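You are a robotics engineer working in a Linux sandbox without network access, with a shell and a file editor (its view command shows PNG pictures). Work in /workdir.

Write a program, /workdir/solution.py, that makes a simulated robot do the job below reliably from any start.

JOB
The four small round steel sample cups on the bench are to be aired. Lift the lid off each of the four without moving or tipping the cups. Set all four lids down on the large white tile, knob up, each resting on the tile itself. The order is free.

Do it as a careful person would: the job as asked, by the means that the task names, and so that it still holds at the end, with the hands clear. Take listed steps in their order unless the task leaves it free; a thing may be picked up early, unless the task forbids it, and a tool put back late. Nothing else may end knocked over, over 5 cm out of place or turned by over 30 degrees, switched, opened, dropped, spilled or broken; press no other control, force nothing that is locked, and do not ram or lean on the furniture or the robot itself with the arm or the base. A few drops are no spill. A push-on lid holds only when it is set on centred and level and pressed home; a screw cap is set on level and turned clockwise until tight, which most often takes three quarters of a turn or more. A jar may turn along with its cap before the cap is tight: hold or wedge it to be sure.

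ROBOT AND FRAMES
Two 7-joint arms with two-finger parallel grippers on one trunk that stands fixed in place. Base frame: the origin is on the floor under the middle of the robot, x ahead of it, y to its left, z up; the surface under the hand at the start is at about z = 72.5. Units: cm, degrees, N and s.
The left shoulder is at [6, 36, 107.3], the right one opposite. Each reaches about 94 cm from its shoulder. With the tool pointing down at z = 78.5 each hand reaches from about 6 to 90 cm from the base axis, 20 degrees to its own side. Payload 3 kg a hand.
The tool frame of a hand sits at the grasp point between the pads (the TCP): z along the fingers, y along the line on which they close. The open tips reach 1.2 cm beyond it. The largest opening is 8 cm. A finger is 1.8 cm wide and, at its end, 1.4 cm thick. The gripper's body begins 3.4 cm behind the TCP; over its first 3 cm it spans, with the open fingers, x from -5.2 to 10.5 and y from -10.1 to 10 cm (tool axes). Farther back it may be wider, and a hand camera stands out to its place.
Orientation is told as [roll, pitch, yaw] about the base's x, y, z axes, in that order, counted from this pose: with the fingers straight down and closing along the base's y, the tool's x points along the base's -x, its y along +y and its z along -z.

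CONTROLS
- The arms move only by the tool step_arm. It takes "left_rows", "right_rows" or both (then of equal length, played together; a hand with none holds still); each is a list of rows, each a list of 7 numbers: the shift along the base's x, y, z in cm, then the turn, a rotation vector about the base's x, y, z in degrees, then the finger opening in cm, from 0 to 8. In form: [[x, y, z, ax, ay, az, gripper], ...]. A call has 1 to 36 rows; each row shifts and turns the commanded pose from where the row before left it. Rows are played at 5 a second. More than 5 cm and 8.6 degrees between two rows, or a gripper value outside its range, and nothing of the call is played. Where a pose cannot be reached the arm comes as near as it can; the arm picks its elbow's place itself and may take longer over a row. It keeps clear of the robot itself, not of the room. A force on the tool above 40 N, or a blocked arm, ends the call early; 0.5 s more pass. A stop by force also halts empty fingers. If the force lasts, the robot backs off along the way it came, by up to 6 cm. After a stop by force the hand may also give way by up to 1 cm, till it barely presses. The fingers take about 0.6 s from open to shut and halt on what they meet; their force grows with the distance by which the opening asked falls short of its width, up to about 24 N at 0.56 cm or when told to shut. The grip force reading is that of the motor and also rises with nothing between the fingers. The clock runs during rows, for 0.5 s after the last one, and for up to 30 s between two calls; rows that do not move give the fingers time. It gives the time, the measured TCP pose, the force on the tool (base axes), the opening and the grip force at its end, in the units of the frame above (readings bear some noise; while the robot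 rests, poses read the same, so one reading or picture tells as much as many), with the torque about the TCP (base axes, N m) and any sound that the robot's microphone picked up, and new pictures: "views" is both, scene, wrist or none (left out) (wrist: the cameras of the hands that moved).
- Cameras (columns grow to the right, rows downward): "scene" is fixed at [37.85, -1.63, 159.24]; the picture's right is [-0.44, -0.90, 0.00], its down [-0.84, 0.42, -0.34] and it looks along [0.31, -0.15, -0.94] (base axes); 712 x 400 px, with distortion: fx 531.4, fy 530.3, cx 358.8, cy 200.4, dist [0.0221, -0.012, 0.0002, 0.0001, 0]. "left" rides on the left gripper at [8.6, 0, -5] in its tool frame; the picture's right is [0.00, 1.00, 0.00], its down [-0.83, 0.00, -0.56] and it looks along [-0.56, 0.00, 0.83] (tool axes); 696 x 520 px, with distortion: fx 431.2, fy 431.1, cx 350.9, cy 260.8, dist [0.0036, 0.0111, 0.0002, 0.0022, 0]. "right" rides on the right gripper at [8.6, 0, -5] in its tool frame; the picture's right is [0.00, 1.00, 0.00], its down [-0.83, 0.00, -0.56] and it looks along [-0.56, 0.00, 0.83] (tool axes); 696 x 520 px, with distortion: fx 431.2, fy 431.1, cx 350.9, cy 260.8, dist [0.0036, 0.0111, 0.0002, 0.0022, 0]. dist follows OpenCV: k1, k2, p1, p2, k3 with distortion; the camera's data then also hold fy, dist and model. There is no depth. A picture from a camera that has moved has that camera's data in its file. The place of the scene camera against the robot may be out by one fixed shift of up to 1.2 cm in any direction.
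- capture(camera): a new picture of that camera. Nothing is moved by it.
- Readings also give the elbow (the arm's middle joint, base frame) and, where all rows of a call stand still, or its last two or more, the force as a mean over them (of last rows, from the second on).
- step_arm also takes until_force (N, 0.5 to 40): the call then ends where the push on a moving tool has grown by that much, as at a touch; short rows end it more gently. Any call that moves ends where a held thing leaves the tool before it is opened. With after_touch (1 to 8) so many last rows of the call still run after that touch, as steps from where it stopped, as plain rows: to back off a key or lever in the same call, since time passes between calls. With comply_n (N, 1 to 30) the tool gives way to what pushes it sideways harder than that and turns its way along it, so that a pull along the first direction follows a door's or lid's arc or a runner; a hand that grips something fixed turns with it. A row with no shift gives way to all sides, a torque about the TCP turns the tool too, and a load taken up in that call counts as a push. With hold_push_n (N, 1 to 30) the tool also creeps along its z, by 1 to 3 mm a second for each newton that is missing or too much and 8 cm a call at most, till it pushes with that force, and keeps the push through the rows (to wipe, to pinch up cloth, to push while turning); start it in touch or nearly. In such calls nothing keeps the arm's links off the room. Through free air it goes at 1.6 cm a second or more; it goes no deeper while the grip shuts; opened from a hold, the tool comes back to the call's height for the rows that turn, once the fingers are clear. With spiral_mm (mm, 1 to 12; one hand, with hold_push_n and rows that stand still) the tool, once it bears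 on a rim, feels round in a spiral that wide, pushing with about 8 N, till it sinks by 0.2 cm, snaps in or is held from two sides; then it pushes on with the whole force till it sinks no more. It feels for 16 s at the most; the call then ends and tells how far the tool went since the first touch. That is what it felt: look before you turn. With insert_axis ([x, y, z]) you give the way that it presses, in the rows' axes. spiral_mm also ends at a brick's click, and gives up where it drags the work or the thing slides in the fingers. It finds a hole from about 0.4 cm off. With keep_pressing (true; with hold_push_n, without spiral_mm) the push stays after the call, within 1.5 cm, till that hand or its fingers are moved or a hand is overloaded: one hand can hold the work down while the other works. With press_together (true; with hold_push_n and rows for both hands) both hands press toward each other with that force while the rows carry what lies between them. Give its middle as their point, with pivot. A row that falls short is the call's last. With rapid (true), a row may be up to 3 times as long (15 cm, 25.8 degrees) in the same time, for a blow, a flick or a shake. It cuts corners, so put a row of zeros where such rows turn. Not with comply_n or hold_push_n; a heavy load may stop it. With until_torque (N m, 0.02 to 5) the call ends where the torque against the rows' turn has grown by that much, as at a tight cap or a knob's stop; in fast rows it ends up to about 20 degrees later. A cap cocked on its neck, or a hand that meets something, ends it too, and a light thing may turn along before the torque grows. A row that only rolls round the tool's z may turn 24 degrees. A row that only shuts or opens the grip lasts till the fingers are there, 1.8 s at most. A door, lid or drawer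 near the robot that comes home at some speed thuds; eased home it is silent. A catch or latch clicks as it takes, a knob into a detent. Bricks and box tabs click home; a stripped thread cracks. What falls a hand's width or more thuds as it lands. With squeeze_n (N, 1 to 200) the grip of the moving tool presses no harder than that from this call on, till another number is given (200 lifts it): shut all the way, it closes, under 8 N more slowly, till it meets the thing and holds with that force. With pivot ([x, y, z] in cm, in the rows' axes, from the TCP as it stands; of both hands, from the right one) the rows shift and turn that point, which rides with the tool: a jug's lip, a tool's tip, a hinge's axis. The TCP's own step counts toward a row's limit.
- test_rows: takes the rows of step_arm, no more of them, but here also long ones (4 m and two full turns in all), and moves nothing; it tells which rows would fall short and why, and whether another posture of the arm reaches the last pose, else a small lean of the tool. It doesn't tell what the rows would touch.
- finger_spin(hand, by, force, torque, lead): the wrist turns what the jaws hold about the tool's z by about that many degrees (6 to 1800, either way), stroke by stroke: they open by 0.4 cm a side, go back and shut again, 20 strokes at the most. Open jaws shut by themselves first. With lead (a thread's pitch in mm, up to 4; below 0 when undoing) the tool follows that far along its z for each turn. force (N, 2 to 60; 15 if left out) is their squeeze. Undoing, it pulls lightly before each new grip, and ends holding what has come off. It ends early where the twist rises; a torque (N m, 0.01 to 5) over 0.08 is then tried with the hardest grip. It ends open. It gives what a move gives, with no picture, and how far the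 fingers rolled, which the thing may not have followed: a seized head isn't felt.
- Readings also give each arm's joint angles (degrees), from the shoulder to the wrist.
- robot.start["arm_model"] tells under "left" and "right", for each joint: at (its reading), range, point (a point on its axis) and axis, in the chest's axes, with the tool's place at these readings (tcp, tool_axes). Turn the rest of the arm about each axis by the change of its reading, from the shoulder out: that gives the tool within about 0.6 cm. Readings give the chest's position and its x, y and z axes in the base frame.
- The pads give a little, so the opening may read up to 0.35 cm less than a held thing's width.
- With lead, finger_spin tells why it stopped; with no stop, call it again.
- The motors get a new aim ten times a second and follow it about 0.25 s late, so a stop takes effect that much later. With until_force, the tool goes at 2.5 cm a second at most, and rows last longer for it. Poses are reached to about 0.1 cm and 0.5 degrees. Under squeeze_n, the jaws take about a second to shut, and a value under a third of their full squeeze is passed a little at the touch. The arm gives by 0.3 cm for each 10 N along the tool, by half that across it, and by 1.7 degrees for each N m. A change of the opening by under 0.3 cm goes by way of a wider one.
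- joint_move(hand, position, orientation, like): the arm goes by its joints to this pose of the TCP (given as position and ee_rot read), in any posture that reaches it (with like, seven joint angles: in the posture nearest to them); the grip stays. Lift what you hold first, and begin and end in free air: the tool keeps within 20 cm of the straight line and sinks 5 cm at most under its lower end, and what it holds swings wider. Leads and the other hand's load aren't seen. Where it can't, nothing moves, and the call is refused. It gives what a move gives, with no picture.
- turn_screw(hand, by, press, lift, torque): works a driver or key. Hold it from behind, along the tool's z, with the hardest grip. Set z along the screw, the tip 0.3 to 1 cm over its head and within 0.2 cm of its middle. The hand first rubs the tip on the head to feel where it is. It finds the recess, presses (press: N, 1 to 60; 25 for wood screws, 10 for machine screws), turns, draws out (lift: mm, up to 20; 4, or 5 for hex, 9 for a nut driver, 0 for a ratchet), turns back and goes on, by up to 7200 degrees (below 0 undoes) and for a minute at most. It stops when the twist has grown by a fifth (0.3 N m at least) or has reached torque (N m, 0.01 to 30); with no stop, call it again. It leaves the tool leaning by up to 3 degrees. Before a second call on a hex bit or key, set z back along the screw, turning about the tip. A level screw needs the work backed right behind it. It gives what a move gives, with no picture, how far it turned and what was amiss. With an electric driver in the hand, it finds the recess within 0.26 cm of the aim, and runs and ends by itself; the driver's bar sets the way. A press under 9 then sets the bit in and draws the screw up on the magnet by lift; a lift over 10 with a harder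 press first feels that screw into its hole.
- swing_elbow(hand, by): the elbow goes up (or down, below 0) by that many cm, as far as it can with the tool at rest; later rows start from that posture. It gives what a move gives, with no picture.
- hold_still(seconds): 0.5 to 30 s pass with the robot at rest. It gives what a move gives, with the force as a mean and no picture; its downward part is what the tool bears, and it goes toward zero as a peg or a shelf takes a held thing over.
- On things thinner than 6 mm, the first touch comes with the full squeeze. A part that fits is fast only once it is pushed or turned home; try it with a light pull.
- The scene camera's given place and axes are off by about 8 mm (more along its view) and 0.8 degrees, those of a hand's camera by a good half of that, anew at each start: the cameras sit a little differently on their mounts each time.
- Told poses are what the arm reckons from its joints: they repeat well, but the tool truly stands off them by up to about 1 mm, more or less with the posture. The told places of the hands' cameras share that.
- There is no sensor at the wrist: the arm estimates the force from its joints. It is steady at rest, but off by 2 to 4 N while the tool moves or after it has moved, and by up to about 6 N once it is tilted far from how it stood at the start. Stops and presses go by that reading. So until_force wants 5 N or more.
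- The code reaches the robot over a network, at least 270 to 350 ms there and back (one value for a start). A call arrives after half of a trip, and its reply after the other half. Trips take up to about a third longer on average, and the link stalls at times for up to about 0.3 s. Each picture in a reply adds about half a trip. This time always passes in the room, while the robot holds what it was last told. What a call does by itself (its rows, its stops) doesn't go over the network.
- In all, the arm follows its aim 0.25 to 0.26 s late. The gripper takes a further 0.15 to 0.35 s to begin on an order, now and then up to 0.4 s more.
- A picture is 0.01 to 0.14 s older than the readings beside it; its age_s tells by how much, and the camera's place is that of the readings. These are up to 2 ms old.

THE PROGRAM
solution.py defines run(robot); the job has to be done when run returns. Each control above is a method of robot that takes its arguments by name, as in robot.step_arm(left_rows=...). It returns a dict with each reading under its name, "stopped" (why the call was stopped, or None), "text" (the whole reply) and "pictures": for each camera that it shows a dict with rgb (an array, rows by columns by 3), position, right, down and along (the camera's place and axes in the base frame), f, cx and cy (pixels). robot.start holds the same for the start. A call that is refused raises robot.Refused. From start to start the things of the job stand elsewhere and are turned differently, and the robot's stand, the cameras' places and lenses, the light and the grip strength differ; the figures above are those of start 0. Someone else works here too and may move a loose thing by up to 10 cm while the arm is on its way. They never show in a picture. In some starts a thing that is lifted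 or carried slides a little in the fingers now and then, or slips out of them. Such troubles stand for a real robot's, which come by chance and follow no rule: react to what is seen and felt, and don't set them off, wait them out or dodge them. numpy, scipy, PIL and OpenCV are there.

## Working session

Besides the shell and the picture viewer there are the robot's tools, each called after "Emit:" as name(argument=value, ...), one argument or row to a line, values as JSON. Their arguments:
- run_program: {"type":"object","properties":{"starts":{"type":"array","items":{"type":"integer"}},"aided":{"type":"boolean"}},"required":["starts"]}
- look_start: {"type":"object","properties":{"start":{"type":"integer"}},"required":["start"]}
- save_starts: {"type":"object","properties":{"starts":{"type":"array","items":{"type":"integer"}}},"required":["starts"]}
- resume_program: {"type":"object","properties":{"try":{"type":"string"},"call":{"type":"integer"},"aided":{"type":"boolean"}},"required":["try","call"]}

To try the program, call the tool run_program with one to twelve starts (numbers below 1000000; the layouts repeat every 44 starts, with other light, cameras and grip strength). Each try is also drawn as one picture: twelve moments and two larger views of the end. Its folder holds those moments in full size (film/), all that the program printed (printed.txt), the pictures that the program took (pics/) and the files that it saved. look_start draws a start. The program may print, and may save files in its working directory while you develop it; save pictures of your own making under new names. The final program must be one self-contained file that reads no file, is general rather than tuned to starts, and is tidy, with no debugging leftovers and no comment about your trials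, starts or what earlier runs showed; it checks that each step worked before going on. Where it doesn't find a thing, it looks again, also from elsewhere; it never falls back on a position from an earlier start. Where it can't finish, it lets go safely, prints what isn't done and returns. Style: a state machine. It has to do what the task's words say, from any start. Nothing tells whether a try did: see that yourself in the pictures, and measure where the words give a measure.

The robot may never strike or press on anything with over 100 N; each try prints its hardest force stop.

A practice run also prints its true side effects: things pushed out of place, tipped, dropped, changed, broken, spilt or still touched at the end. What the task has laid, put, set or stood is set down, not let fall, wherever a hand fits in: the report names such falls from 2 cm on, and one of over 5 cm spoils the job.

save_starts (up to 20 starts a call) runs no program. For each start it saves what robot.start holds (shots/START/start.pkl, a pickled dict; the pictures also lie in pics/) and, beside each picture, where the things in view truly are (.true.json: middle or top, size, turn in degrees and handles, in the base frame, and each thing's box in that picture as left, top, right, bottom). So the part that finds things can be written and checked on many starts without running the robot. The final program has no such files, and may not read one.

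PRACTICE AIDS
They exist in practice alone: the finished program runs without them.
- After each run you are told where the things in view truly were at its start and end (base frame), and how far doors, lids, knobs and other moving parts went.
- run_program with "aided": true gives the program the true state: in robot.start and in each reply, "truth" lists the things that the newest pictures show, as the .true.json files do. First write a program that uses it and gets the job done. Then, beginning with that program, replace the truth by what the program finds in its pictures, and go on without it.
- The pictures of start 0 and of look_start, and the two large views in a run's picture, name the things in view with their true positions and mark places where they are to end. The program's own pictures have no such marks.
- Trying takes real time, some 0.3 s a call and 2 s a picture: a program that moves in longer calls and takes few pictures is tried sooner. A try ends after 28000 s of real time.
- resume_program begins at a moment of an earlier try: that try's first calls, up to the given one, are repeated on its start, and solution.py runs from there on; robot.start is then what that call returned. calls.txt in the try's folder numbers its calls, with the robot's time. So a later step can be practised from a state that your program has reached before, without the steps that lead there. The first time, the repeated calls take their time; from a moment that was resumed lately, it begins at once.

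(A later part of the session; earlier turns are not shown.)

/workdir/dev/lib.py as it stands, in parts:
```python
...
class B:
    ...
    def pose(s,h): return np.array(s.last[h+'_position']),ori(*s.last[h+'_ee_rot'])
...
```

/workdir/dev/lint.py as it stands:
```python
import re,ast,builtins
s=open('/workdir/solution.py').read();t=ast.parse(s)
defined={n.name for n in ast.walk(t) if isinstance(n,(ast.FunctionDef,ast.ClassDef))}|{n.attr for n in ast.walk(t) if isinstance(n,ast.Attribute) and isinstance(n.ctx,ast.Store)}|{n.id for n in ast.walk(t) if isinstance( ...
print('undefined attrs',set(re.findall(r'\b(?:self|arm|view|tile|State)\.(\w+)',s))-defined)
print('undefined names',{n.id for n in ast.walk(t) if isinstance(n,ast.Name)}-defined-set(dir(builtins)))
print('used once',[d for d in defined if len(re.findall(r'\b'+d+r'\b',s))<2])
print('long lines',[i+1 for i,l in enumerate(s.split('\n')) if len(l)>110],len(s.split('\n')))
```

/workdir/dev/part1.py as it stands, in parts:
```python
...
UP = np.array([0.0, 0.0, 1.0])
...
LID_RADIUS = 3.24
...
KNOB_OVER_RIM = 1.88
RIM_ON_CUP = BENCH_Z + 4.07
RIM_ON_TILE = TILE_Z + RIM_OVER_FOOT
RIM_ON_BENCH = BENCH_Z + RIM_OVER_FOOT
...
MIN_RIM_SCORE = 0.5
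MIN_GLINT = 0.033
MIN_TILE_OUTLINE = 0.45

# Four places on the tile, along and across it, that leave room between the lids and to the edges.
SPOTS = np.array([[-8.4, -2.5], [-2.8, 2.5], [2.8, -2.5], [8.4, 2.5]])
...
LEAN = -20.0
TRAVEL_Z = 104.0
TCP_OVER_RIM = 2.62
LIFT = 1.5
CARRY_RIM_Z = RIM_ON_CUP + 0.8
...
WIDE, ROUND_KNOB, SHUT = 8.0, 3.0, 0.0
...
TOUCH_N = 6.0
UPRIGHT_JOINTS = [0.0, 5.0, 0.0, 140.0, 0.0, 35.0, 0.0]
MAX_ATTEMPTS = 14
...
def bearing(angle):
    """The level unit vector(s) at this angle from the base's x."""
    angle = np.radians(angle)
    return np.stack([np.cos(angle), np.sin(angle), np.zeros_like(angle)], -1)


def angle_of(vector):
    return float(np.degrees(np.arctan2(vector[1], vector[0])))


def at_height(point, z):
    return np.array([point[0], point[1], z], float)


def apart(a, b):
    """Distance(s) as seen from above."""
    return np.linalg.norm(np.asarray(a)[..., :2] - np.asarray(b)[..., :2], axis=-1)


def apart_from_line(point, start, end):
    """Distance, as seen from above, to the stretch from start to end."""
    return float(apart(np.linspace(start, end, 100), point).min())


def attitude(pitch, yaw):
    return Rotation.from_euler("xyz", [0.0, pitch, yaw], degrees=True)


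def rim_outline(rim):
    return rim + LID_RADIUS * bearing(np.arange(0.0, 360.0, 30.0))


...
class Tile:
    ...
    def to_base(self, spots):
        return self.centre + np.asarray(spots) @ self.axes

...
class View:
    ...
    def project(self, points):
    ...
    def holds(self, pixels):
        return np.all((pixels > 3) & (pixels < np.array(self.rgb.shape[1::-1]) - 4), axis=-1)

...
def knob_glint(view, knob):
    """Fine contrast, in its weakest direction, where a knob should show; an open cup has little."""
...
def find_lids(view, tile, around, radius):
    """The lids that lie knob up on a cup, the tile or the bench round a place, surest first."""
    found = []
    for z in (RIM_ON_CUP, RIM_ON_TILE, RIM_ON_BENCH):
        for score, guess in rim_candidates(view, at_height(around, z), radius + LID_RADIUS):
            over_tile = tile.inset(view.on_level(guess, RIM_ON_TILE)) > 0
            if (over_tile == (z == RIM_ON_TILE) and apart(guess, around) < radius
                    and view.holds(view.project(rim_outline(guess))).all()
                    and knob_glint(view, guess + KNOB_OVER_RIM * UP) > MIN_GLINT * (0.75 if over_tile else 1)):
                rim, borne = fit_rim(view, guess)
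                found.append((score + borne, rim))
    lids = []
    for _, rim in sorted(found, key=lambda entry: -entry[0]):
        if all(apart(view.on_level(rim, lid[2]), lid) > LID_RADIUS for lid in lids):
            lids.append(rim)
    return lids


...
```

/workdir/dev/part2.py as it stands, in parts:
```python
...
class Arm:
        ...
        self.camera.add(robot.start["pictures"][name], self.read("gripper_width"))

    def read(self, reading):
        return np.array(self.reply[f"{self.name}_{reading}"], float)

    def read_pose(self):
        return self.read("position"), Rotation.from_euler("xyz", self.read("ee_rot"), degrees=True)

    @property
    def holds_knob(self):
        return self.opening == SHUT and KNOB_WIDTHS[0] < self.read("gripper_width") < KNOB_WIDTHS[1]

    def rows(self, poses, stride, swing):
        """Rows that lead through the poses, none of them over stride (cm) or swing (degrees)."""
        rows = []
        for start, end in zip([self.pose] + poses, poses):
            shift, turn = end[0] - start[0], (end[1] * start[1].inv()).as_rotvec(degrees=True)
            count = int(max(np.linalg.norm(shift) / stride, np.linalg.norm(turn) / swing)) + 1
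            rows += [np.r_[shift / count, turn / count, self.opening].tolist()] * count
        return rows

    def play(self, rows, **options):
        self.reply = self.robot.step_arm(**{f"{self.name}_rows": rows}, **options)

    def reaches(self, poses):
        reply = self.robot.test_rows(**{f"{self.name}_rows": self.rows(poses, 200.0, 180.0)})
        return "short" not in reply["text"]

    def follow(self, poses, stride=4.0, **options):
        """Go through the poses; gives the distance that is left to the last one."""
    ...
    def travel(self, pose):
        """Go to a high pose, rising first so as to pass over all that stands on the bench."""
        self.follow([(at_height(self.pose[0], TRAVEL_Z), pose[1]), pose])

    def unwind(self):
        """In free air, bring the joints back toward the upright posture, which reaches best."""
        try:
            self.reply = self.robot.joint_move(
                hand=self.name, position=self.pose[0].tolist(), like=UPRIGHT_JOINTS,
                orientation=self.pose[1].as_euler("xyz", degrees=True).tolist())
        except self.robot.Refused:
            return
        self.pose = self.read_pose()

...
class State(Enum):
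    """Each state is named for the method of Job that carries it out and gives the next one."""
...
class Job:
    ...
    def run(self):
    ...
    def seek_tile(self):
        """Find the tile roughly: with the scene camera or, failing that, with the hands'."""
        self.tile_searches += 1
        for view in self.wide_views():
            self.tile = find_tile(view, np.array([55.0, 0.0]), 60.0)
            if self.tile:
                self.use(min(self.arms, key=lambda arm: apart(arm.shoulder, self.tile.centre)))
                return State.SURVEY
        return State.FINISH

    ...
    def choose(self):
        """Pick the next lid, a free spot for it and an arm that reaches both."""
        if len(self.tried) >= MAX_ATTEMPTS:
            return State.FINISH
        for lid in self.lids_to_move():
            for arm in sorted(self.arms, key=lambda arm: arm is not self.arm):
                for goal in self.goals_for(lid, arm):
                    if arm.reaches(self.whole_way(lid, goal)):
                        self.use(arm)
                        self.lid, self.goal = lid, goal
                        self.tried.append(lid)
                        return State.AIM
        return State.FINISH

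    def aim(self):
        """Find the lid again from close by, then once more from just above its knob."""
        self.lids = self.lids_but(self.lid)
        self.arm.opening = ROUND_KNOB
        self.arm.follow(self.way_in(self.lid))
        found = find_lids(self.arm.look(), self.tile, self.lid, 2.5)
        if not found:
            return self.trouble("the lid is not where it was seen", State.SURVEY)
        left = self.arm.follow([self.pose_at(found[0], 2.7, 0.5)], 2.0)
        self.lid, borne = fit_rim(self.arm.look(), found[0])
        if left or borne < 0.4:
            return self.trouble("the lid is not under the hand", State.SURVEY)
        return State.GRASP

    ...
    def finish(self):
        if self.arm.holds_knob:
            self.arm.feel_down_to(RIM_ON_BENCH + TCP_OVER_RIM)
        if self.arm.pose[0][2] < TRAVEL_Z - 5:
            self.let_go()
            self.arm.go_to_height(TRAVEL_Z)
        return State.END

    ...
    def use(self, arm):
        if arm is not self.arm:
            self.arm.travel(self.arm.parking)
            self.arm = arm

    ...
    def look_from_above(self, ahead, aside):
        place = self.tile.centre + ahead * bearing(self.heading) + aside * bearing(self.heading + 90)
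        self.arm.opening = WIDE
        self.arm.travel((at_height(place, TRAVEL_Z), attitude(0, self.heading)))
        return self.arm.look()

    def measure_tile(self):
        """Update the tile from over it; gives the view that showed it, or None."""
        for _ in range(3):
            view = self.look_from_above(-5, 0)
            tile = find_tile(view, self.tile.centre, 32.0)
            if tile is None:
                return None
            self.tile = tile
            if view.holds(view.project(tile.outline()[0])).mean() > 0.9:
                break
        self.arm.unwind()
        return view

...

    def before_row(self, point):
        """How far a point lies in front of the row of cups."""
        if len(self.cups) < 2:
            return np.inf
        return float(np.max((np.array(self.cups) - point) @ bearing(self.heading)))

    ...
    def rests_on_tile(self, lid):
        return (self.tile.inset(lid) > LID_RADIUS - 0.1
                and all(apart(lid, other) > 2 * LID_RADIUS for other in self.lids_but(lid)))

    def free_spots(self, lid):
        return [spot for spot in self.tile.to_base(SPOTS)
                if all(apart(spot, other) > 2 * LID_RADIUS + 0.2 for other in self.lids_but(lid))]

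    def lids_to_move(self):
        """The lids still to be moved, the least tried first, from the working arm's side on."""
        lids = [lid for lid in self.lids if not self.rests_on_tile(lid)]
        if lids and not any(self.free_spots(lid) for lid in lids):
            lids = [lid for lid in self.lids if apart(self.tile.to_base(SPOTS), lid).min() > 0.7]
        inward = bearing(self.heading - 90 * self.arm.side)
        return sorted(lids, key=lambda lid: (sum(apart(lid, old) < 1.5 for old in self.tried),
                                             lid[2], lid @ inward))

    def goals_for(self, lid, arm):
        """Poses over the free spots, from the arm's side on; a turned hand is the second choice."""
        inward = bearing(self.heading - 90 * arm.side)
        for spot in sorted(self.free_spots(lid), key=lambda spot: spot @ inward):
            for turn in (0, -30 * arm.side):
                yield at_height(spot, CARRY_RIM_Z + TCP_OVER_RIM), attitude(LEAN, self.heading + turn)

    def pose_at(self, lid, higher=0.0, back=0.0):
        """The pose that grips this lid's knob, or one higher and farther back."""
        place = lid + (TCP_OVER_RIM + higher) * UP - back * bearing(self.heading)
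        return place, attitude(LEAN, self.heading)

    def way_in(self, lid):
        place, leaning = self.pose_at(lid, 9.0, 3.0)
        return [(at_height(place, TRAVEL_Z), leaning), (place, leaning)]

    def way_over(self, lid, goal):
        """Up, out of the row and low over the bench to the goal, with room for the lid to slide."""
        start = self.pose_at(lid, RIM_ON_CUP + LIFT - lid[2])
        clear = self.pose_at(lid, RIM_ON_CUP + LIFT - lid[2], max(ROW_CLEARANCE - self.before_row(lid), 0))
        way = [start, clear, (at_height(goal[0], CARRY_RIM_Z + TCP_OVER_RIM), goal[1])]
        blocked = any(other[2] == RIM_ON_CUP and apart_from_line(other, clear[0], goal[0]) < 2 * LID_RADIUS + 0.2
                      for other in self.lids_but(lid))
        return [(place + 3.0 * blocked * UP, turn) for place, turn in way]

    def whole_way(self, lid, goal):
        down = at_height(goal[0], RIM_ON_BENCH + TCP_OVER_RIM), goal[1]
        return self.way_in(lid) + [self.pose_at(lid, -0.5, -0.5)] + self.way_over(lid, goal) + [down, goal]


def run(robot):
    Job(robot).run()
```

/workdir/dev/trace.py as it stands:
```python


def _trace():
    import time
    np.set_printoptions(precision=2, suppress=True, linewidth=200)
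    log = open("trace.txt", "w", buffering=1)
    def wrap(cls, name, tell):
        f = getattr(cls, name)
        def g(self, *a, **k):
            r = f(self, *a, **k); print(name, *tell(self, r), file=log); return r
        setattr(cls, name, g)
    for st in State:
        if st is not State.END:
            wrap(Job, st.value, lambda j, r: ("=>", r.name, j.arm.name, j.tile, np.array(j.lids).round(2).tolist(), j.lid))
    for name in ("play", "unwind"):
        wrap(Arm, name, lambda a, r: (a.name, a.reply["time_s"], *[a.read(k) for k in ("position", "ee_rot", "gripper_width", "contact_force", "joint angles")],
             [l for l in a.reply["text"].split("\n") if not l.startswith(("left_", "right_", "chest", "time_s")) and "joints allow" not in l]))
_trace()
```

```bash
cd /workdir/dev && python - <<'E'
s=open('part1.py').read()
s=s.replace("UPRIGHT_JOINTS =","EASY_REACH = (40.0, 80.0)\nUPRIGHT_JOINTS =")
s=s.replace('''            if (over_tile == (z == RIM_ON_TILE) and apart(guess, around) < radius
                    and view.holds(view.project(rim_outline(guess))).all()
                    and knob_glint(view, guess + KNOB_OVER_RIM * UP) > MIN_GLINT * (0.75 if over_tile else 1)):
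''','''            least_glint = MIN_GLINT_ON_TILE if over_tile else MIN_GLINT
            if (over_tile == (z == RIM_ON_TILE) and apart(guess, around) < radius
                    and view.holds(view.project(rim_outline(guess))).all()
                    and knob_glint(view, guess + KNOB_OVER_RIM * UP) > least_glint):
''').replace("MIN_GLINT = 0.033\n","MIN_GLINT = 0.033\nMIN_GLINT_ON_TILE = 0.025\n")
open('part1.py','w').write(s)
s=open('part2.py').read()
def rep(a,b):
    global s
    assert s.count(a)==1,a
    s=s.replace(a,b)
rep('''        self.follow([(at_height(self.pose[0], TRAVEL_Z), pose[1]), pose])
''','''        for _ in range(3):
            self.follow([(at_height(self.pose[0], TRAVEL_Z), pose[1]), pose])
            if self.is_high:
                break
''')
rep('''    def rows(self''','''    @property
    def is_high(self):
        return self.pose[0][2] > TRAVEL_Z - 3

    def at_ease(self, place):
        """Whether the arm works here neither folded up nor stretched out."""
        return EASY_REACH[0] < apart(self.shoulder, place) < EASY_REACH[1]

    def rows(self''')
rep('''        try:
            self.reply = self.robot.joint_move(''','''        if not self.is_high or abs(self.read("joint angles")[2]) < 40:
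            return
        try:
            self.reply = self.robot.joint_move(''')
rep('bring the joints back toward','bring a twisted arm back toward')
a=s.index('        for lid in self.lids_to_move():');b=s.index('    def aim(')
s=s[:a]+'''        for lid, arm, spot in self.moves():
            for turn in (0, -30 * arm.side):
                goal = at_height(spot, CARRY_RIM_Z + TCP_OVER_RIM), attitude(LEAN, self.heading + turn)
                if arm.reaches(self.whole_way(lid, goal)):
                    self.use(arm)
                    self.lid, self.goal = lid, goal
                    self.tried.append(lid)
                    return State.AIM
        return State.FINISH

'''+s[b:]
a=s.index('    def lids_to_move(');b=s.index('    def pose_at(')
s=s[:a]+'''    def lids_to_move(self):
        """The lids that are not on the tile yet and, if they find no room, those in their way."""
        lids = [lid for lid in self.lids if not self.rests_on_tile(lid)]
        if lids and not any(self.free_spots(lid) for lid in lids):
            return [lid for lid in self.lids if apart(self.tile.to_base(SPOTS), lid).min() > 0.7]
        return lids

    def moves(self):
        """Each choice of lid, arm and spot, best first. An arm works from its own side inward."""
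        def rank(move):
            lid, arm, spot = move
            inward = bearing(self.heading - 90 * arm.side)
            return (sum(apart(lid, old) < 1.5 for old in self.tried), lid[2],
                    not (arm.at_ease(lid) and arm.at_ease(spot)), arm is not self.arm,
                    lid @ inward, spot @ inward)

        return sorted(((lid, arm, spot) for lid in self.lids_to_move() for arm in self.arms
                       for spot in self.free_spots(lid)), key=rank)

'''+s[b:]
rep("        if self.arm.pose[0][2] < TRAVEL_Z - 5:","        if not self.arm.is_high:")
rep('''        self.arm.opening = WIDE
        self.arm.travel((at_height(place, TRAVEL_Z), attitude(0, self.heading)))
''','''        too_far = max(apart(self.arm.shoulder, place) - HIGH_REACH, 0)
        place -= too_far * bearing(angle_of(place - self.arm.shoulder))
        self.arm.opening = WIDE
        self.arm.travel((at_height(place, TRAVEL_Z), attitude(0, self.heading)))
''')
rep('''                self.use(min(self.arms, key=lambda arm: apart(arm.shoulder, self.tile.centre)))
''','''                self.use(self.arm_nearest_tile())
''')
rep('''                break
        self.arm.unwind()''','''                break
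            self.use(self.arm_nearest_tile())
        self.arm.unwind()''')
rep('''    def before_row(''','''    def arm_nearest_tile(self):
        return min(self.arms, key=lambda arm: apart(arm.shoulder, self.tile.centre))

    def before_row(''')
a=s.index('    def whole_way(');b=s.index('def run(robot)')
s=s[:a]+'''    def whole_way(self, lid, goal):
        """The poses for moving one lid, with a little to spare."""
        down_and_up = [(at_height(goal[0], RIM_ON_BENCH + TCP_OVER_RIM + z), goal[1]) for z in (0, 6)]
        return self.way_in(lid) + [self.pose_at(lid, -0.5, -0.5)] + self.way_over(lid, goal) + down_and_up


'''+s[b:]
rep('''        blocked = any(other[2] == RIM_ON_CUP and apart_from_line(other, clear[0], goal[0]) < 2 * LID_RADIUS + 0.2
''','''        blocked = any(other[2] == RIM_ON_CUP and apart_from_line(other, clear[0], goal[0]) < LID_SPACING
''')
rep("> 2 * LID_RADIUS + 0.2 for","> LID_SPACING for")
rep('''        place, leaning = self.pose_at(lid, 9.0, 3.0)
        return [(at_height(place, TRAVEL_Z), leaning), (place, leaning)]
''','''        """High over the bench, then down to where the hand's camera sees the lid well."""
        place, leaning = self.pose_at(lid, back=8.0)
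        return [(at_height(place, TRAVEL_Z), leaning), self.pose_at(lid, 9.0, 3.0)]
''')
open('part2.py','w').write(s)
s=open('part1.py').read();rep("UPRIGHT_JOINTS =","HIGH_REACH = 73.0\nUPRIGHT_JOINTS =");rep("TCP_OVER_RIM = 2.62","TCP_OVER_RIM = 2.65");open('part1.py','w').write(s)
E
cat part1.py part2.py trace.py > ../solution.py; python lint.py
```

```text
undefined attrs set()
undefined names {'LID_SPACING', 'refusal'}
used once ['time']
long lines [822, 824, 825] 827
```

Emit:
run_program(
  starts=[78,84,51,77,59,61,55,72,110,86,50,45],
)

```text
start 78: the program crashed; ended at 21 s after 9 calls; force stops 0; side effects: none; picture: runs/012_start78/film.png
truly, at the start (base frame, cm): domed cup lid middle [51.6, 55.6, 77.6], turned -45.0 degrees; large white tile middle [58.7, 23.2, 72.8], turned 133.0 degrees; domed cup lid middle [56.6, 50.7, 77.6], turned -22.0 degrees; domed cup lid middle [66.7, 41.4, 77.6], turned 24.0 degrees; flat cup lid middle [76.2, 32.0, 77.6], turned 70.0 degrees; amber rubber tube middle [37.3, 61.5, 72.9]; knobbed hole cap middle [64.8, 62.3, 95.6], turned -44.0 degrees; wide steel ring middle [64.8, 62.3, 95.0], turned -44.0 degrees; narrow steel ring middle [64.8, 62.3, 95.0], turned -44.0 degrees; pipette plunger middle [46.8, 63.2, 73.8], slid to -0.0 (shut 0.0, open 1.2); steel sample cup middle [51.6, 55.6, 74.6], turned -45.0 degrees; bath temperature dial middle [62.2, 50.2, 81.3], turned to 0.0 degrees (shut 0.0, open 260.0); bagged buffer salt bottle middle [37.5, 76.0, 75.8], turned -43.0 degrees; steel sample cup middle [56.6, 50.7, 74.6], turned -22.0 degrees; pipette middle [53.6, 73.2, 73.3], turned 60.0 degrees; steel sample cup middle [76.2, 32.0, 74.6], turned 70.0 degrees
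truly, at the end (base frame, cm): domed cup lid middle [51.6, 55.6, 77.6], turned -45.0 degrees; large white tile middle [58.7, 23.2, 72.8], turned 133.0 degrees; domed cup lid middle [56.6, 50.7, 77.6], turned -22.0 degrees; domed cup lid middle [66.7, 41.4, 77.6], turned 24.0 degrees; flat cup lid middle [76.2, 32.0, 77.6], turned 70.0 degrees; bath temperature dial middle [62.2, 50.2, 81.3], turned to 0.0 degrees (shut 0.0, open 260.0); knobbed hole cap middle [64.8, 62.3, 95.6], turned -44.0 degrees; wide steel ring middle [64.8, 62.3, 95.0], turned -44.0 degrees; narrow steel ring middle [64.8, 62.3, 95.0], turned -44.0 degrees; knobbed hole cap middle [72.9, 54.4, 95.6], turned -44.0 degrees; wide steel ring middle [72.9, 54.4, 95.0], turned -44.0 degrees; narrow steel ring middle [72.9, 54.4, 95.0], turned -44.0 degrees; bath mains switch middle [71.6, 41.4, 81.3], turned to 0.0 degrees (shut 0.0, open 90.0); steel sample cup middle [56.6, 50.7, 74.6], turned -22.0 degrees; steel sample cup middle [51.6, 55.6, 74.6], turned -45.0 degrees; steel sample cup middle [66.7, 41.4, 74.6], turned 24.0 degrees
truly, parts that move: pipette plunger slides from 0 (shut) to 12 (open) mm: -0 at the start, -0 to -0 on the way, -0 at the end; bath temperature dial turns from 0 (shut) to 260 (open) degrees: 0 at the start, 0 to 0 on the way, 0 at the end; bath mains switch turns from 0 (shut) to 90 (open) degrees: 0 at the start, 0 to 0 on the way, 0 at the end
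Traceback (most recent call last):
  File "solution.py", line 808, in run
    Job(robot).run()
    ~~~~~~~~~~~~~~^^
  File "solution.py", line 550, in run
    state = getattr(self, state.value)()
  File "solution.py", line 818, in g
    r = f(self, *a, **k); print(name, *tell(self, r), file=log); return r
  File "solution.py", line 592, in choose
    for lid, arm, spot in self.moves():
                          ~~~~~~~~~~^^
  File "solution.py", line 779, in moves
    return sorted(((lid, arm, spot) for lid in self.lids_to_move() for arm in self.arms
                                               ~~~~~~~~~~~~~~~~~^^
  File "solution.py", line 766, in lids_to_move
    if lids and not any(self.free_spots(lid) for lid in lids):
                    ~~~^^^^^^^^^^^^^^^^^^^^^^^^^^^^^^^^^^^^^^
  File "solution.py", line 766, in <genexpr>
    if lids and not any(self.free_spots(lid) for lid in lids):
                        ~~~~~~~~~~~~~~~^^^^^
  File "solution.py", line 761, in free_spots
    if all(apart(spot, other) > LID_SPACING for other in self.lids_but(lid))]
       ~~~^^^^^^^^^^^^^^^^^^^^^^^^^^^^^^^^^^^^^^^^^^^^^^^^^^^^^^^^^^^^^^^^^^
  File "solution.py", line 761, in <genexpr>
    if all(apart(spot, other) > LID_SPACING for other in self.lids_but(lid))]
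                                ^^^^^^^^^^^
NameError: name 'LID_SPACING' is not defined

start 84: the program crashed; ended at 18 s after 7 calls; force stops 0; side effects: none; picture: runs/012_start84/film.png
truly, at the start (base frame, cm): domed cup lid middle [80.8, 17.8, 77.6], turned -90.0 degrees; large white tile middle [60.6, -26.4, 72.8], turned -88.0 degrees; domed cup lid middle [80.9, 10.8, 77.6], turned -67.0 degrees; domed cup lid middle [81.4, -2.9, 77.6], turned -21.0 degrees; flat cup lid middle [81.5, -16.3, 77.6], turned 25.0 degrees; amber rubber tube middle [74.8, 32.1, 72.9]; steel sample cup middle [81.5, -16.3, 74.6], turned 25.0 degrees; steel sample cup middle [80.8, 17.8, 74.6], turned -90.0 degrees; pipette plunger middle [82.8, 26.5, 73.8], slid to -0.0 (shut 0.0, open 1.2); steel sample cup middle [80.9, 10.8, 74.6], turned -67.0 degrees; bath mains switch middle [84.9, -6.4, 81.3], turned to 0.0 degrees (shut 0.0, open 90.0); bath temperature dial middle [84.5, 6.5, 81.3], turned to 0.0 degrees (shut 0.0, open 260.0); steel sample cup middle [81.4, -2.9, 74.6], turned -21.0 degrees; bagged buffer salt bottle middle [85.3, 42.2, 75.8], turned -88.0 degrees; pipette middle [94.6, 28.8, 73.3], turned 15.0 degrees; napkin pack middle [76.9, -57.7, 77.6], turned -80.0 degrees
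truly, at the end (base frame, cm): domed cup lid middle [80.8, 17.8, 77.6], turned -90.0 degrees; large white tile middle [60.6, -26.4, 72.8], turned -88.0 degrees; domed cup lid middle [80.9, 10.8, 77.6], turned -67.0 degrees; domed cup lid middle [81.4, -2.9, 77.6], turned -21.0 degrees; flat cup lid middle [81.5, -16.3, 77.6], turned 25.0 degrees; bath mains switch middle [84.9, -6.4, 81.3], turned to 0.0 degrees (shut 0.0, open 90.0); knobbed hole cap middle [95.2, -9.5, 95.6], turned -89.0 degrees; wide steel ring middle [95.2, -9.5, 95.0], turned -89.0 degrees; narrow steel ring middle [95.2, -9.5, 95.0], turned -89.0 degrees; bath temperature dial middle [84.5, 6.5, 81.3], turned to 0.0 degrees (shut 0.0, open 260.0); steel sample cup middle [81.4, -2.9, 74.6], turned -21.0 degrees; steel sample cup middle [81.5, -16.3, 74.6], turned 25.0 degrees; knobbed hole cap middle [95.0, 1.8, 95.6], turned -89.0 degrees; wide steel ring middle [95.0, 1.8, 95.0], turned -89.0 degrees; narrow steel ring middle [95.0, 1.8, 95.0], turned -89.0 degrees; black vial cap middle [97.8, -5.4, 100.3], turned -60.0 degrees
truly, parts that move: pipette plunger slides from 0 (shut) to 12 (open) mm: -0 at the start, -0 to -0 on the way, -0 at the end; bath mains switch turns from 0 (shut) to 90 (open) degrees: 0 at the start, 0 to 0 on the way, 0 at the end; bath temperature dial turns from 0 (shut) to 260 (open) degrees: 0 at the start, 0 to 0 on the way, 0 at the end
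Traceback (most recent call last):
  File "solution.py", line 808, in run
    Job(robot).run()
    ~~~~~~~~~~~~~~^^
  File "solution.py", line 550, in run
    state = getattr(self, state.value)()
  File "solution.py", line 818, in g
    r = f(self, *a, **k); print(name, *tell(self, r), file=log); return r
  File "solution.py", line 592, in choose
    for lid, arm, spot in self.moves():
                          ~~~~~~~~~~^^
  File "solution.py", line 779, in moves
    return sorted(((lid, arm, spot) for lid in self.lids_to_move() for arm in self.arms
                                               ~~~~~~~~~~~~~~~~~^^
  File "solution.py", line 766, in lids_to_move
    if lids and not any(self.free_spots(lid) for lid in lids):
                    ~~~^^^^^^^^^^^^^^^^^^^^^^^^^^^^^^^^^^^^^^
  File "solution.py", line 766, in <genexpr>
    if lids and not any(self.free_spots(lid) for lid in lids):
                        ~~~~~~~~~~~~~~~^^^^^
  File "solution.py", line 761, in free_spots
    if all(apart(spot, other) > LID_SPACING for other in self.lids_but(lid))]
       ~~~^^^^^^^^^^^^^^^^^^^^^^^^^^^^^^^^^^^^^^^^^^^^^^^^^^^^^^^^^^^^^^^^^^
  File "solution.py", line 761, in <genexpr>
    if all(apart(spot, other) > LID_SPACING for other in self.lids_but(lid))]
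                                ^^^^^^^^^^^
NameError: name 'LID_SPACING' is not defined

start 51: the program crashed; ended at 14 s after 5 calls; force stops 0; side effects: none; picture: runs/012_start51/film.png
truly, at the start (base frame, cm): domed cup lid middle [50.8, 17.8, 77.6], turned -90.0 degrees; large white tile middle [35.6, -2.0, 72.8], turned 90.0 degrees; domed cup lid middle [50.9, 10.8, 77.6], turned -67.0 degrees; domed cup lid middle [51.4, -2.9, 77.6], turned -21.0 degrees; flat cup lid middle [51.5, -16.3, 77.6], turned 25.0 degrees; knobbed hole cap middle [64.8, 13.2, 95.6], turned -89.0 degrees; wide steel ring middle [64.8, 13.2, 95.0], turned -89.0 degrees; narrow steel ring middle [64.8, 13.2, 95.0], turned -89.0 degrees; knobbed hole cap middle [65.2, -9.5, 95.6], turned -89.0 degrees; wide steel ring middle [65.2, -9.5, 95.0], turned -89.0 degrees; narrow steel ring middle [65.2, -9.5, 95.0], turned -89.0 degrees; bath mains switch middle [54.9, -6.4, 81.3], turned to 0.0 degrees (shut 0.0, open 90.0); black vial cap middle [67.8, -5.4, 100.3], turned -60.0 degrees; knobbed hole cap middle [65.0, 1.8, 95.6], turned -89.0 degrees; wide steel ring middle [65.0, 1.8, 95.0], turned -89.0 degrees; narrow steel ring middle [65.0, 1.8, 95.0], turned -89.0 degrees
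truly, at the end (base frame, cm): domed cup lid middle [50.8, 17.8, 77.6], turned -90.0 degrees; large white tile middle [35.6, -2.0, 72.8], turned 90.0 degrees; domed cup lid middle [50.9, 10.8, 77.6], turned -67.0 degrees; domed cup lid middle [51.4, -2.9, 77.6], turned -21.0 degrees; flat cup lid middle [51.5, -16.3, 77.6], turned 25.0 degrees; bath mains switch middle [54.9, -6.4, 81.3], turned to 0.0 degrees (shut 0.0, open 90.0); bath temperature dial middle [54.5, 6.5, 81.3], turned to 0.0 degrees (shut 0.0, open 260.0); knobbed hole cap middle [65.0, 1.8, 95.6], turned -89.0 degrees; wide steel ring middle [65.0, 1.8, 95.0], turned -89.0 degrees; narrow steel ring middle [65.0, 1.8, 95.0], turned -89.0 degrees; steel sample cup middle [51.4, -2.9, 74.6], turned -21.0 degrees; knobbed hole cap middle [65.2, -9.5, 95.6], turned -89.0 degrees; wide steel ring middle [65.2, -9.5, 95.0], turned -89.0 degrees; narrow steel ring middle [65.2, -9.5, 95.0], turned -89.0 degrees; black vial cap middle [67.8, -5.4, 100.3], turned -60.0 degrees; steel sample cup middle [50.9, 10.8, 74.6], turned -67.0 degrees
truly, parts that move: bath mains switch turns from 0 (shut) to 90 (open) degrees: 0 at the start, 0 to 0 on the way, 0 at the end; pipette plunger slides from 0 (shut) to 12 (open) mm: -0 at the start, -0 to -0 on the way, -0 at the end; bath temperature dial turns from 0 (shut) to 260 (open) degrees: 0 at the start, 0 to 0 on the way, 0 at the end
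Traceback (most recent call last):
  File "solution.py", line 808, in run
    Job(robot).run()
    ~~~~~~~~~~~~~~^^
  File "solution.py", line 550, in run
    state = getattr(self, state.value)()
  File "solution.py", line 818, in g
    r = f(self, *a, **k); print(name, *tell(self, r), file=log); return r
  File "solution.py", line 592, in choose
    for lid, arm, spot in self.moves():
                          ~~~~~~~~~~^^
  File "solution.py", line 779, in moves
    return sorted(((lid, arm, spot) for lid in self.lids_to_move() for arm in self.arms
                                               ~~~~~~~~~~~~~~~~~^^
  File "solution.py", line 766, in lids_to_move
    if lids and not any(self.free_spots(lid) for lid in lids):
                    ~~~^^^^^^^^^^^^^^^^^^^^^^^^^^^^^^^^^^^^^^
  File "solution.py", line 766, in <genexpr>
    if lids and not any(self.free_spots(lid) for lid in lids):
                        ~~~~~~~~~~~~~~~^^^^^
  File "solution.py", line 761, in free_spots
    if all(apart(spot, other) > LID_SPACING for other in self.lids_but(lid))]
       ~~~^^^^^^^^^^^^^^^^^^^^^^^^^^^^^^^^^^^^^^^^^^^^^^^^^^^^^^^^^^^^^^^^^^
  File "solution.py", line 761, in <genexpr>
    if all(apart(spot, other) > LID_SPACING for other in self.lids_but(lid))]
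                                ^^^^^^^^^^^
NameError: name 'LID_SPACING' is not defined

start 77: the program crashed; ended at 18 s after 7 calls; force stops 0; side effects: none; picture: runs/012_start77/film.png
truly, at the start (base frame, cm): domed cup lid middle [75.8, 22.8, 77.6], turned -90.0 degrees; large white tile middle [60.6, -15.5, 72.8], turned 75.0 degrees; domed cup lid middle [75.9, 15.8, 77.6], turned -67.0 degrees; domed cup lid middle [76.4, 2.1, 77.6], turned -21.0 degrees; flat cup lid middle [76.5, -11.3, 77.6], turned 25.0 degrees; amber rubber tube middle [69.8, 37.1, 72.9]; steel sample cup middle [75.8, 22.8, 74.6], turned -90.0 degrees; pipette plunger middle [77.8, 31.5, 73.8], slid to -0.0 (shut 0.0, open 1.2); steel sample cup middle [76.5, -11.3, 74.6], turned 25.0 degrees; steel sample cup middle [75.9, 15.8, 74.6], turned -67.0 degrees; bath temperature dial middle [79.5, 11.5, 81.3], turned to 0.0 degrees (shut 0.0, open 260.0); bagged buffer salt bottle middle [80.3, 47.2, 75.8], turned -88.0 degrees; knobbed hole cap middle [89.8, 18.2, 95.6], turned -89.0 degrees; wide steel ring middle [89.8, 18.2, 95.0], turned -89.0 degrees; narrow steel ring middle [89.8, 18.2, 95.0], turned -89.0 degrees; bath mains switch middle [79.9, -1.4, 81.3], turned to 0.0 degrees (shut 0.0, open 90.0)
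truly, at the end (base frame, cm): domed cup lid middle [75.8, 22.8, 77.6], turned -90.0 degrees; large white tile middle [60.6, -15.5, 72.8], turned 75.0 degrees; domed cup lid middle [75.9, 15.8, 77.6], turned -67.0 degrees; domed cup lid middle [76.4, 2.1, 77.6], turned -21.0 degrees; flat cup lid middle [76.5, -11.3, 77.6], turned 25.0 degrees; bath mains switch middle [79.9, -1.4, 81.3], turned to 0.0 degrees (shut 0.0, open 90.0); bath temperature dial middle [79.5, 11.5, 81.3], turned to 0.0 degrees (shut 0.0, open 260.0); knobbed hole cap middle [90.0, 6.8, 95.6], turned -89.0 degrees; wide steel ring middle [90.0, 6.8, 95.0], turned -89.0 degrees; narrow steel ring middle [90.0, 6.8, 95.0], turned -89.0 degrees; knobbed hole cap middle [90.2, -4.5, 95.6], turned -89.0 degrees; wide steel ring middle [90.2, -4.5, 95.0], turned -89.0 degrees; narrow steel ring middle [90.2, -4.5, 95.0], turned -89.0 degrees; steel sample cup middle [76.4, 2.1, 74.6], turned -21.0 degrees; knobbed hole cap middle [89.8, 18.2, 95.6], turned -89.0 degrees; wide steel ring middle [89.8, 18.2, 95.0], turned -89.0 degrees
truly, parts that move: pipette plunger slides from 0 (shut) to 12 (open) mm: -0 at the start, -0 to -0 on the way, -0 at the end; bath temperature dial turns from 0 (shut) to 260 (open) degrees: 0 at the start, 0 to 0 on the way, 0 at the end; bath mains switch turns from 0 (shut) to 90 (open) degrees: 0 at the start, 0 to 0 on the way, 0 at the end
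Traceback (most recent call last):
  File "solution.py", line 808, in run
    Job(robot).run()
    ~~~~~~~~~~~~~~^^
  File "solution.py", line 550, in run
    state = getattr(self, state.value)()
  File "solution.py", line 818, in g
    r = f(self, *a, **k); print(name, *tell(self, r), file=log); return r
  File "solution.py", line 592, in choose
    for lid, arm, spot in self.moves():
                          ~~~~~~~~~~^^
  File "solution.py", line 779, in moves
    return sorted(((lid, arm, spot) for lid in self.lids_to_move() for arm in self.arms
                                               ~~~~~~~~~~~~~~~~~^^
  File "solution.py", line 766, in lids_to_move
    if lids and not any(self.free_spots(lid) for lid in lids):
                    ~~~^^^^^^^^^^^^^^^^^^^^^^^^^^^^^^^^^^^^^^
  File "solution.py", line 766, in <genexpr>
    if lids and not any(self.free_spots(lid) for lid in lids):
                        ~~~~~~~~~~~~~~~^^^^^
  File "solution.py", line 761, in free_spots
    if all(apart(spot, other) > LID_SPACING for other in self.lids_but(lid))]
       ~~~^^^^^^^^^^^^^^^^^^^^^^^^^^^^^^^^^^^^^^^^^^^^^^^^^^^^^^^^^^^^^^^^^^
  File "solution.py", line 761, in <genexpr>
    if all(apart(spot, other) > LID_SPACING for other in self.lids_but(lid))]
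                                ^^^^^^^^^^^
NameError: name 'LID_SPACING' is not defined

start 59: the program crashed; ended at 13 s after 5 calls; force stops 0; side effects: none; picture: runs/012_start59/film.png
truly, at the start (base frame, cm): domed cup lid middle [80.8, 17.8, 77.6], turned -90.0 degrees; large white tile middle [68.5, -6.3, 72.8], turned -88.0 degrees; domed cup lid middle [80.9, 10.8, 77.6], turned -67.0 degrees; domed cup lid middle [81.4, -2.9, 77.6], turned -21.0 degrees; flat cup lid middle [81.5, -16.3, 77.6], turned 25.0 degrees; amber rubber tube middle [64.1, 75.7, 72.9]; black vial cap middle [72.1, 60.9, 77.0], turned -90.0 degrees; black vial cap middle [71.0, 56.7, 77.0], turned -50.0 degrees; glass sample vial middle [72.1, 60.9, 75.0], turned -90.0 degrees; glass sample vial middle [71.0, 56.7, 75.0], turned -50.0 degrees; steel sample cup middle [81.5, -16.3, 74.6], turned 25.0 degrees; bath mains switch middle [84.9, -6.4, 81.3], turned to 0.0 degrees (shut 0.0, open 90.0); napkin pack middle [76.9, -57.7, 77.6], turned -80.0 degrees
truly, at the end (base frame, cm): domed cup lid middle [80.8, 17.8, 77.6], turned -90.0 degrees; large white tile middle [68.5, -6.3, 72.8], turned -88.0 degrees; domed cup lid middle [80.9, 10.8, 77.6], turned -67.0 degrees; domed cup lid middle [81.4, -2.9, 77.6], turned -21.0 degrees; flat cup lid middle [81.5, -16.3, 77.6], turned 25.0 degrees; bath mains switch middle [84.9, -6.4, 81.3], turned to 0.0 degrees (shut 0.0, open 90.0); wide steel ring middle [95.2, -9.5, 95.0], turned -89.0 degrees; narrow steel ring middle [95.2, -9.5, 95.0], turned -89.0 degrees; bath temperature dial middle [84.5, 6.5, 81.3], turned to 0.0 degrees (shut 0.0, open 260.0); knobbed hole cap middle [95.0, 1.8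, 95.6], turned -89.0 degrees; wide steel ring middle [95.0, 1.8, 95.0], turned -89.0 degrees; narrow steel ring middle [95.0, 1.8, 95.0], turned -89.0 degrees; steel sample cup middle [81.4, -2.9, 74.6], turned -21.0 degrees; steel sample cup middle [81.5, -16.3, 74.6], turned 25.0 degrees; knobbed hole cap middle [94.8, 13.2, 95.6], turned -89.0 degrees; wide steel ring middle [94.8, 13.2, 95.0], turned -89.0 degrees
truly, parts that move: bath mains switch turns from 0 (shut) to 90 (open) degrees: 0 at the start, 0 to 0 on the way, 0 at the end; bath temperature dial turns from 0 (shut) to 260 (open) degrees: 0 at the start, 0 to 0 on the way, 0 at the end
Traceback (most recent call last):
  File "solution.py", line 808, in run
    Job(robot).run()
    ~~~~~~~~~~~~~~^^
  File "solution.py", line 550, in run
    state = getattr(self, state.value)()
  File "solution.py", line 818, in g
    r = f(self, *a, **k); print(name, *tell(self, r), file=log); return r
  File "solution.py", line 592, in choose
    for lid, arm, spot in self.moves():
                          ~~~~~~~~~~^^
  File "solution.py", line 779, in moves
    return sorted(((lid, arm, spot) for lid in self.lids_to_move() for arm in self.arms
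                                               ~~~~~~~~~~~~~~~~~^^
  File "solution.py", line 766, in lids_to_move
    if lids and not any(self.free_spots(lid) for lid in lids):
                    ~~~^^^^^^^^^^^^^^^^^^^^^^^^^^^^^^^^^^^^^^
  File "solution.py", line 766, in <genexpr>
    if lids and not any(self.free_spots(lid) for lid in lids):
                        ~~~~~~~~~~~~~~~^^^^^
  File "solution.py", line 761, in free_spots
    if all(apart(spot, other) > LID_SPACING for other in self.lids_but(lid))]
       ~~~^^^^^^^^^^^^^^^^^^^^^^^^^^^^^^^^^^^^^^^^^^^^^^^^^^^^^^^^^^^^^^^^^^
  File "solution.py", line 761, in <genexpr>
    if all(apart(spot, other) > LID_SPACING for other in self.lids_but(lid))]
                                ^^^^^^^^^^^
NameError: name 'LID_SPACING' is not defined

start 61: the program crashed; ended at 16 s after 7 calls; force stops 0; side effects: none; picture: runs/012_start61/film.png
truly, at the start (base frame, cm): domed cup lid middle [75.8, 22.8, 77.6], turned -90.0 degrees; large white tile middle [58.8, -6.8, 72.8], turned 87.0 degrees; domed cup lid middle [75.9, 15.8, 77.6], turned -67.0 degrees; domed cup lid middle [76.4, 2.1, 77.6], turned -21.0 degrees; flat cup lid middle [76.5, -11.3, 77.6], turned 25.0 degrees; steel sample cup middle [76.5, -11.3, 74.6], turned 25.0 degrees; bath mains switch middle [79.9, -1.4, 81.3], turned to 0.0 degrees (shut 0.0, open 90.0); steel sample cup middle [76.4, 2.1, 74.6], turned -21.0 degrees; narrow steel ring middle [90.2, -4.5, 95.0], turned -89.0 degrees; wide steel ring middle [90.2, -4.5, 95.0], turned -89.0 degrees; knobbed hole cap middle [90.2, -4.5, 95.6], turned -89.0 degrees; bath temperature dial middle [79.5, 11.5, 81.3], turned to 0.0 degrees (shut 0.0, open 260.0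); black vial cap middle [92.8, -0.4, 100.3], turned -60.0 degrees; narrow steel ring middle [90.0, 6.8, 95.0], turned -89.0 degrees; wide steel ring middle [90.0, 6.8, 95.0], turned -89.0 degrees; knobbed hole cap middle [90.0, 6.8, 95.6], turned -89.0 degrees
truly, at the end (base frame, cm): domed cup lid middle [75.8, 22.8, 77.6], turned -90.0 degrees; large white tile middle [58.8, -6.8, 72.8], turned 87.0 degrees; domed cup lid middle [75.9, 15.8, 77.6], turned -67.0 degrees; domed cup lid middle [76.4, 2.1, 77.6], turned -21.0 degrees; flat cup lid middle [76.5, -11.3, 77.6], turned 25.0 degrees; bath temperature dial middle [79.5, 11.5, 81.3], turned to 0.0 degrees (shut 0.0, open 260.0); knobbed hole cap middle [90.0, 6.8, 95.6], turned -89.0 degrees; wide steel ring middle [90.0, 6.8, 95.0], turned -89.0 degrees; narrow steel ring middle [90.0, 6.8, 95.0], turned -89.0 degrees; knobbed hole cap middle [89.8, 18.2, 95.6], turned -89.0 degrees; wide steel ring middle [89.8, 18.2, 95.0], turned -89.0 degrees; narrow steel ring middle [89.8, 18.2, 95.0], turned -89.0 degrees; bath mains switch middle [79.9, -1.4, 81.3], turned to 0.0 degrees (shut 0.0, open 90.0); steel sample cup middle [75.9, 15.8, 74.6], turned -67.0 degrees; steel sample cup middle [76.4, 2.1, 74.6], turned -21.0 degrees; steel sample cup middle [75.8, 22.8, 74.6], turned -90.0 degrees
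truly, parts that move: bath mains switch turns from 0 (shut) to 90 (open) degrees: 0 at the start, 0 to 0 on the way, 0 at the end; bath temperature dial turns from 0 (shut) to 260 (open) degrees: 0 at the start, 0 to 0 on the way, 0 at the end
Traceback (most recent call last):
  File "solution.py", line 808, in run
    Job(robot).run()
    ~~~~~~~~~~~~~~^^
  File "solution.py", line 550, in run
    state = getattr(self, state.value)()
  File "solution.py", line 818, in g
    r = f(self, *a, **k); print(name, *tell(self, r), file=log); return r
  File "solution.py", line 592, in choose
    for lid, arm, spot in self.moves():
                          ~~~~~~~~~~^^
  File "solution.py", line 779, in moves
    return sorted(((lid, arm, spot) for lid in self.lids_to_move() for arm in self.arms
                                               ~~~~~~~~~~~~~~~~~^^
  File "solution.py", line 766, in lids_to_move
    if lids and not any(self.free_spots(lid) for lid in lids):
                    ~~~^^^^^^^^^^^^^^^^^^^^^^^^^^^^^^^^^^^^^^
  File "solution.py", line 766, in <genexpr>
    if lids and not any(self.free_spots(lid) for lid in lids):
                        ~~~~~~~~~~~~~~~^^^^^
  File "solution.py", line 761, in free_spots
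    if all(apart(spot, other) > LID_SPACING for other in self.lids_but(lid))]
       ~~~^^^^^^^^^^^^^^^^^^^^^^^^^^^^^^^^^^^^^^^^^^^^^^^^^^^^^^^^^^^^^^^^^^
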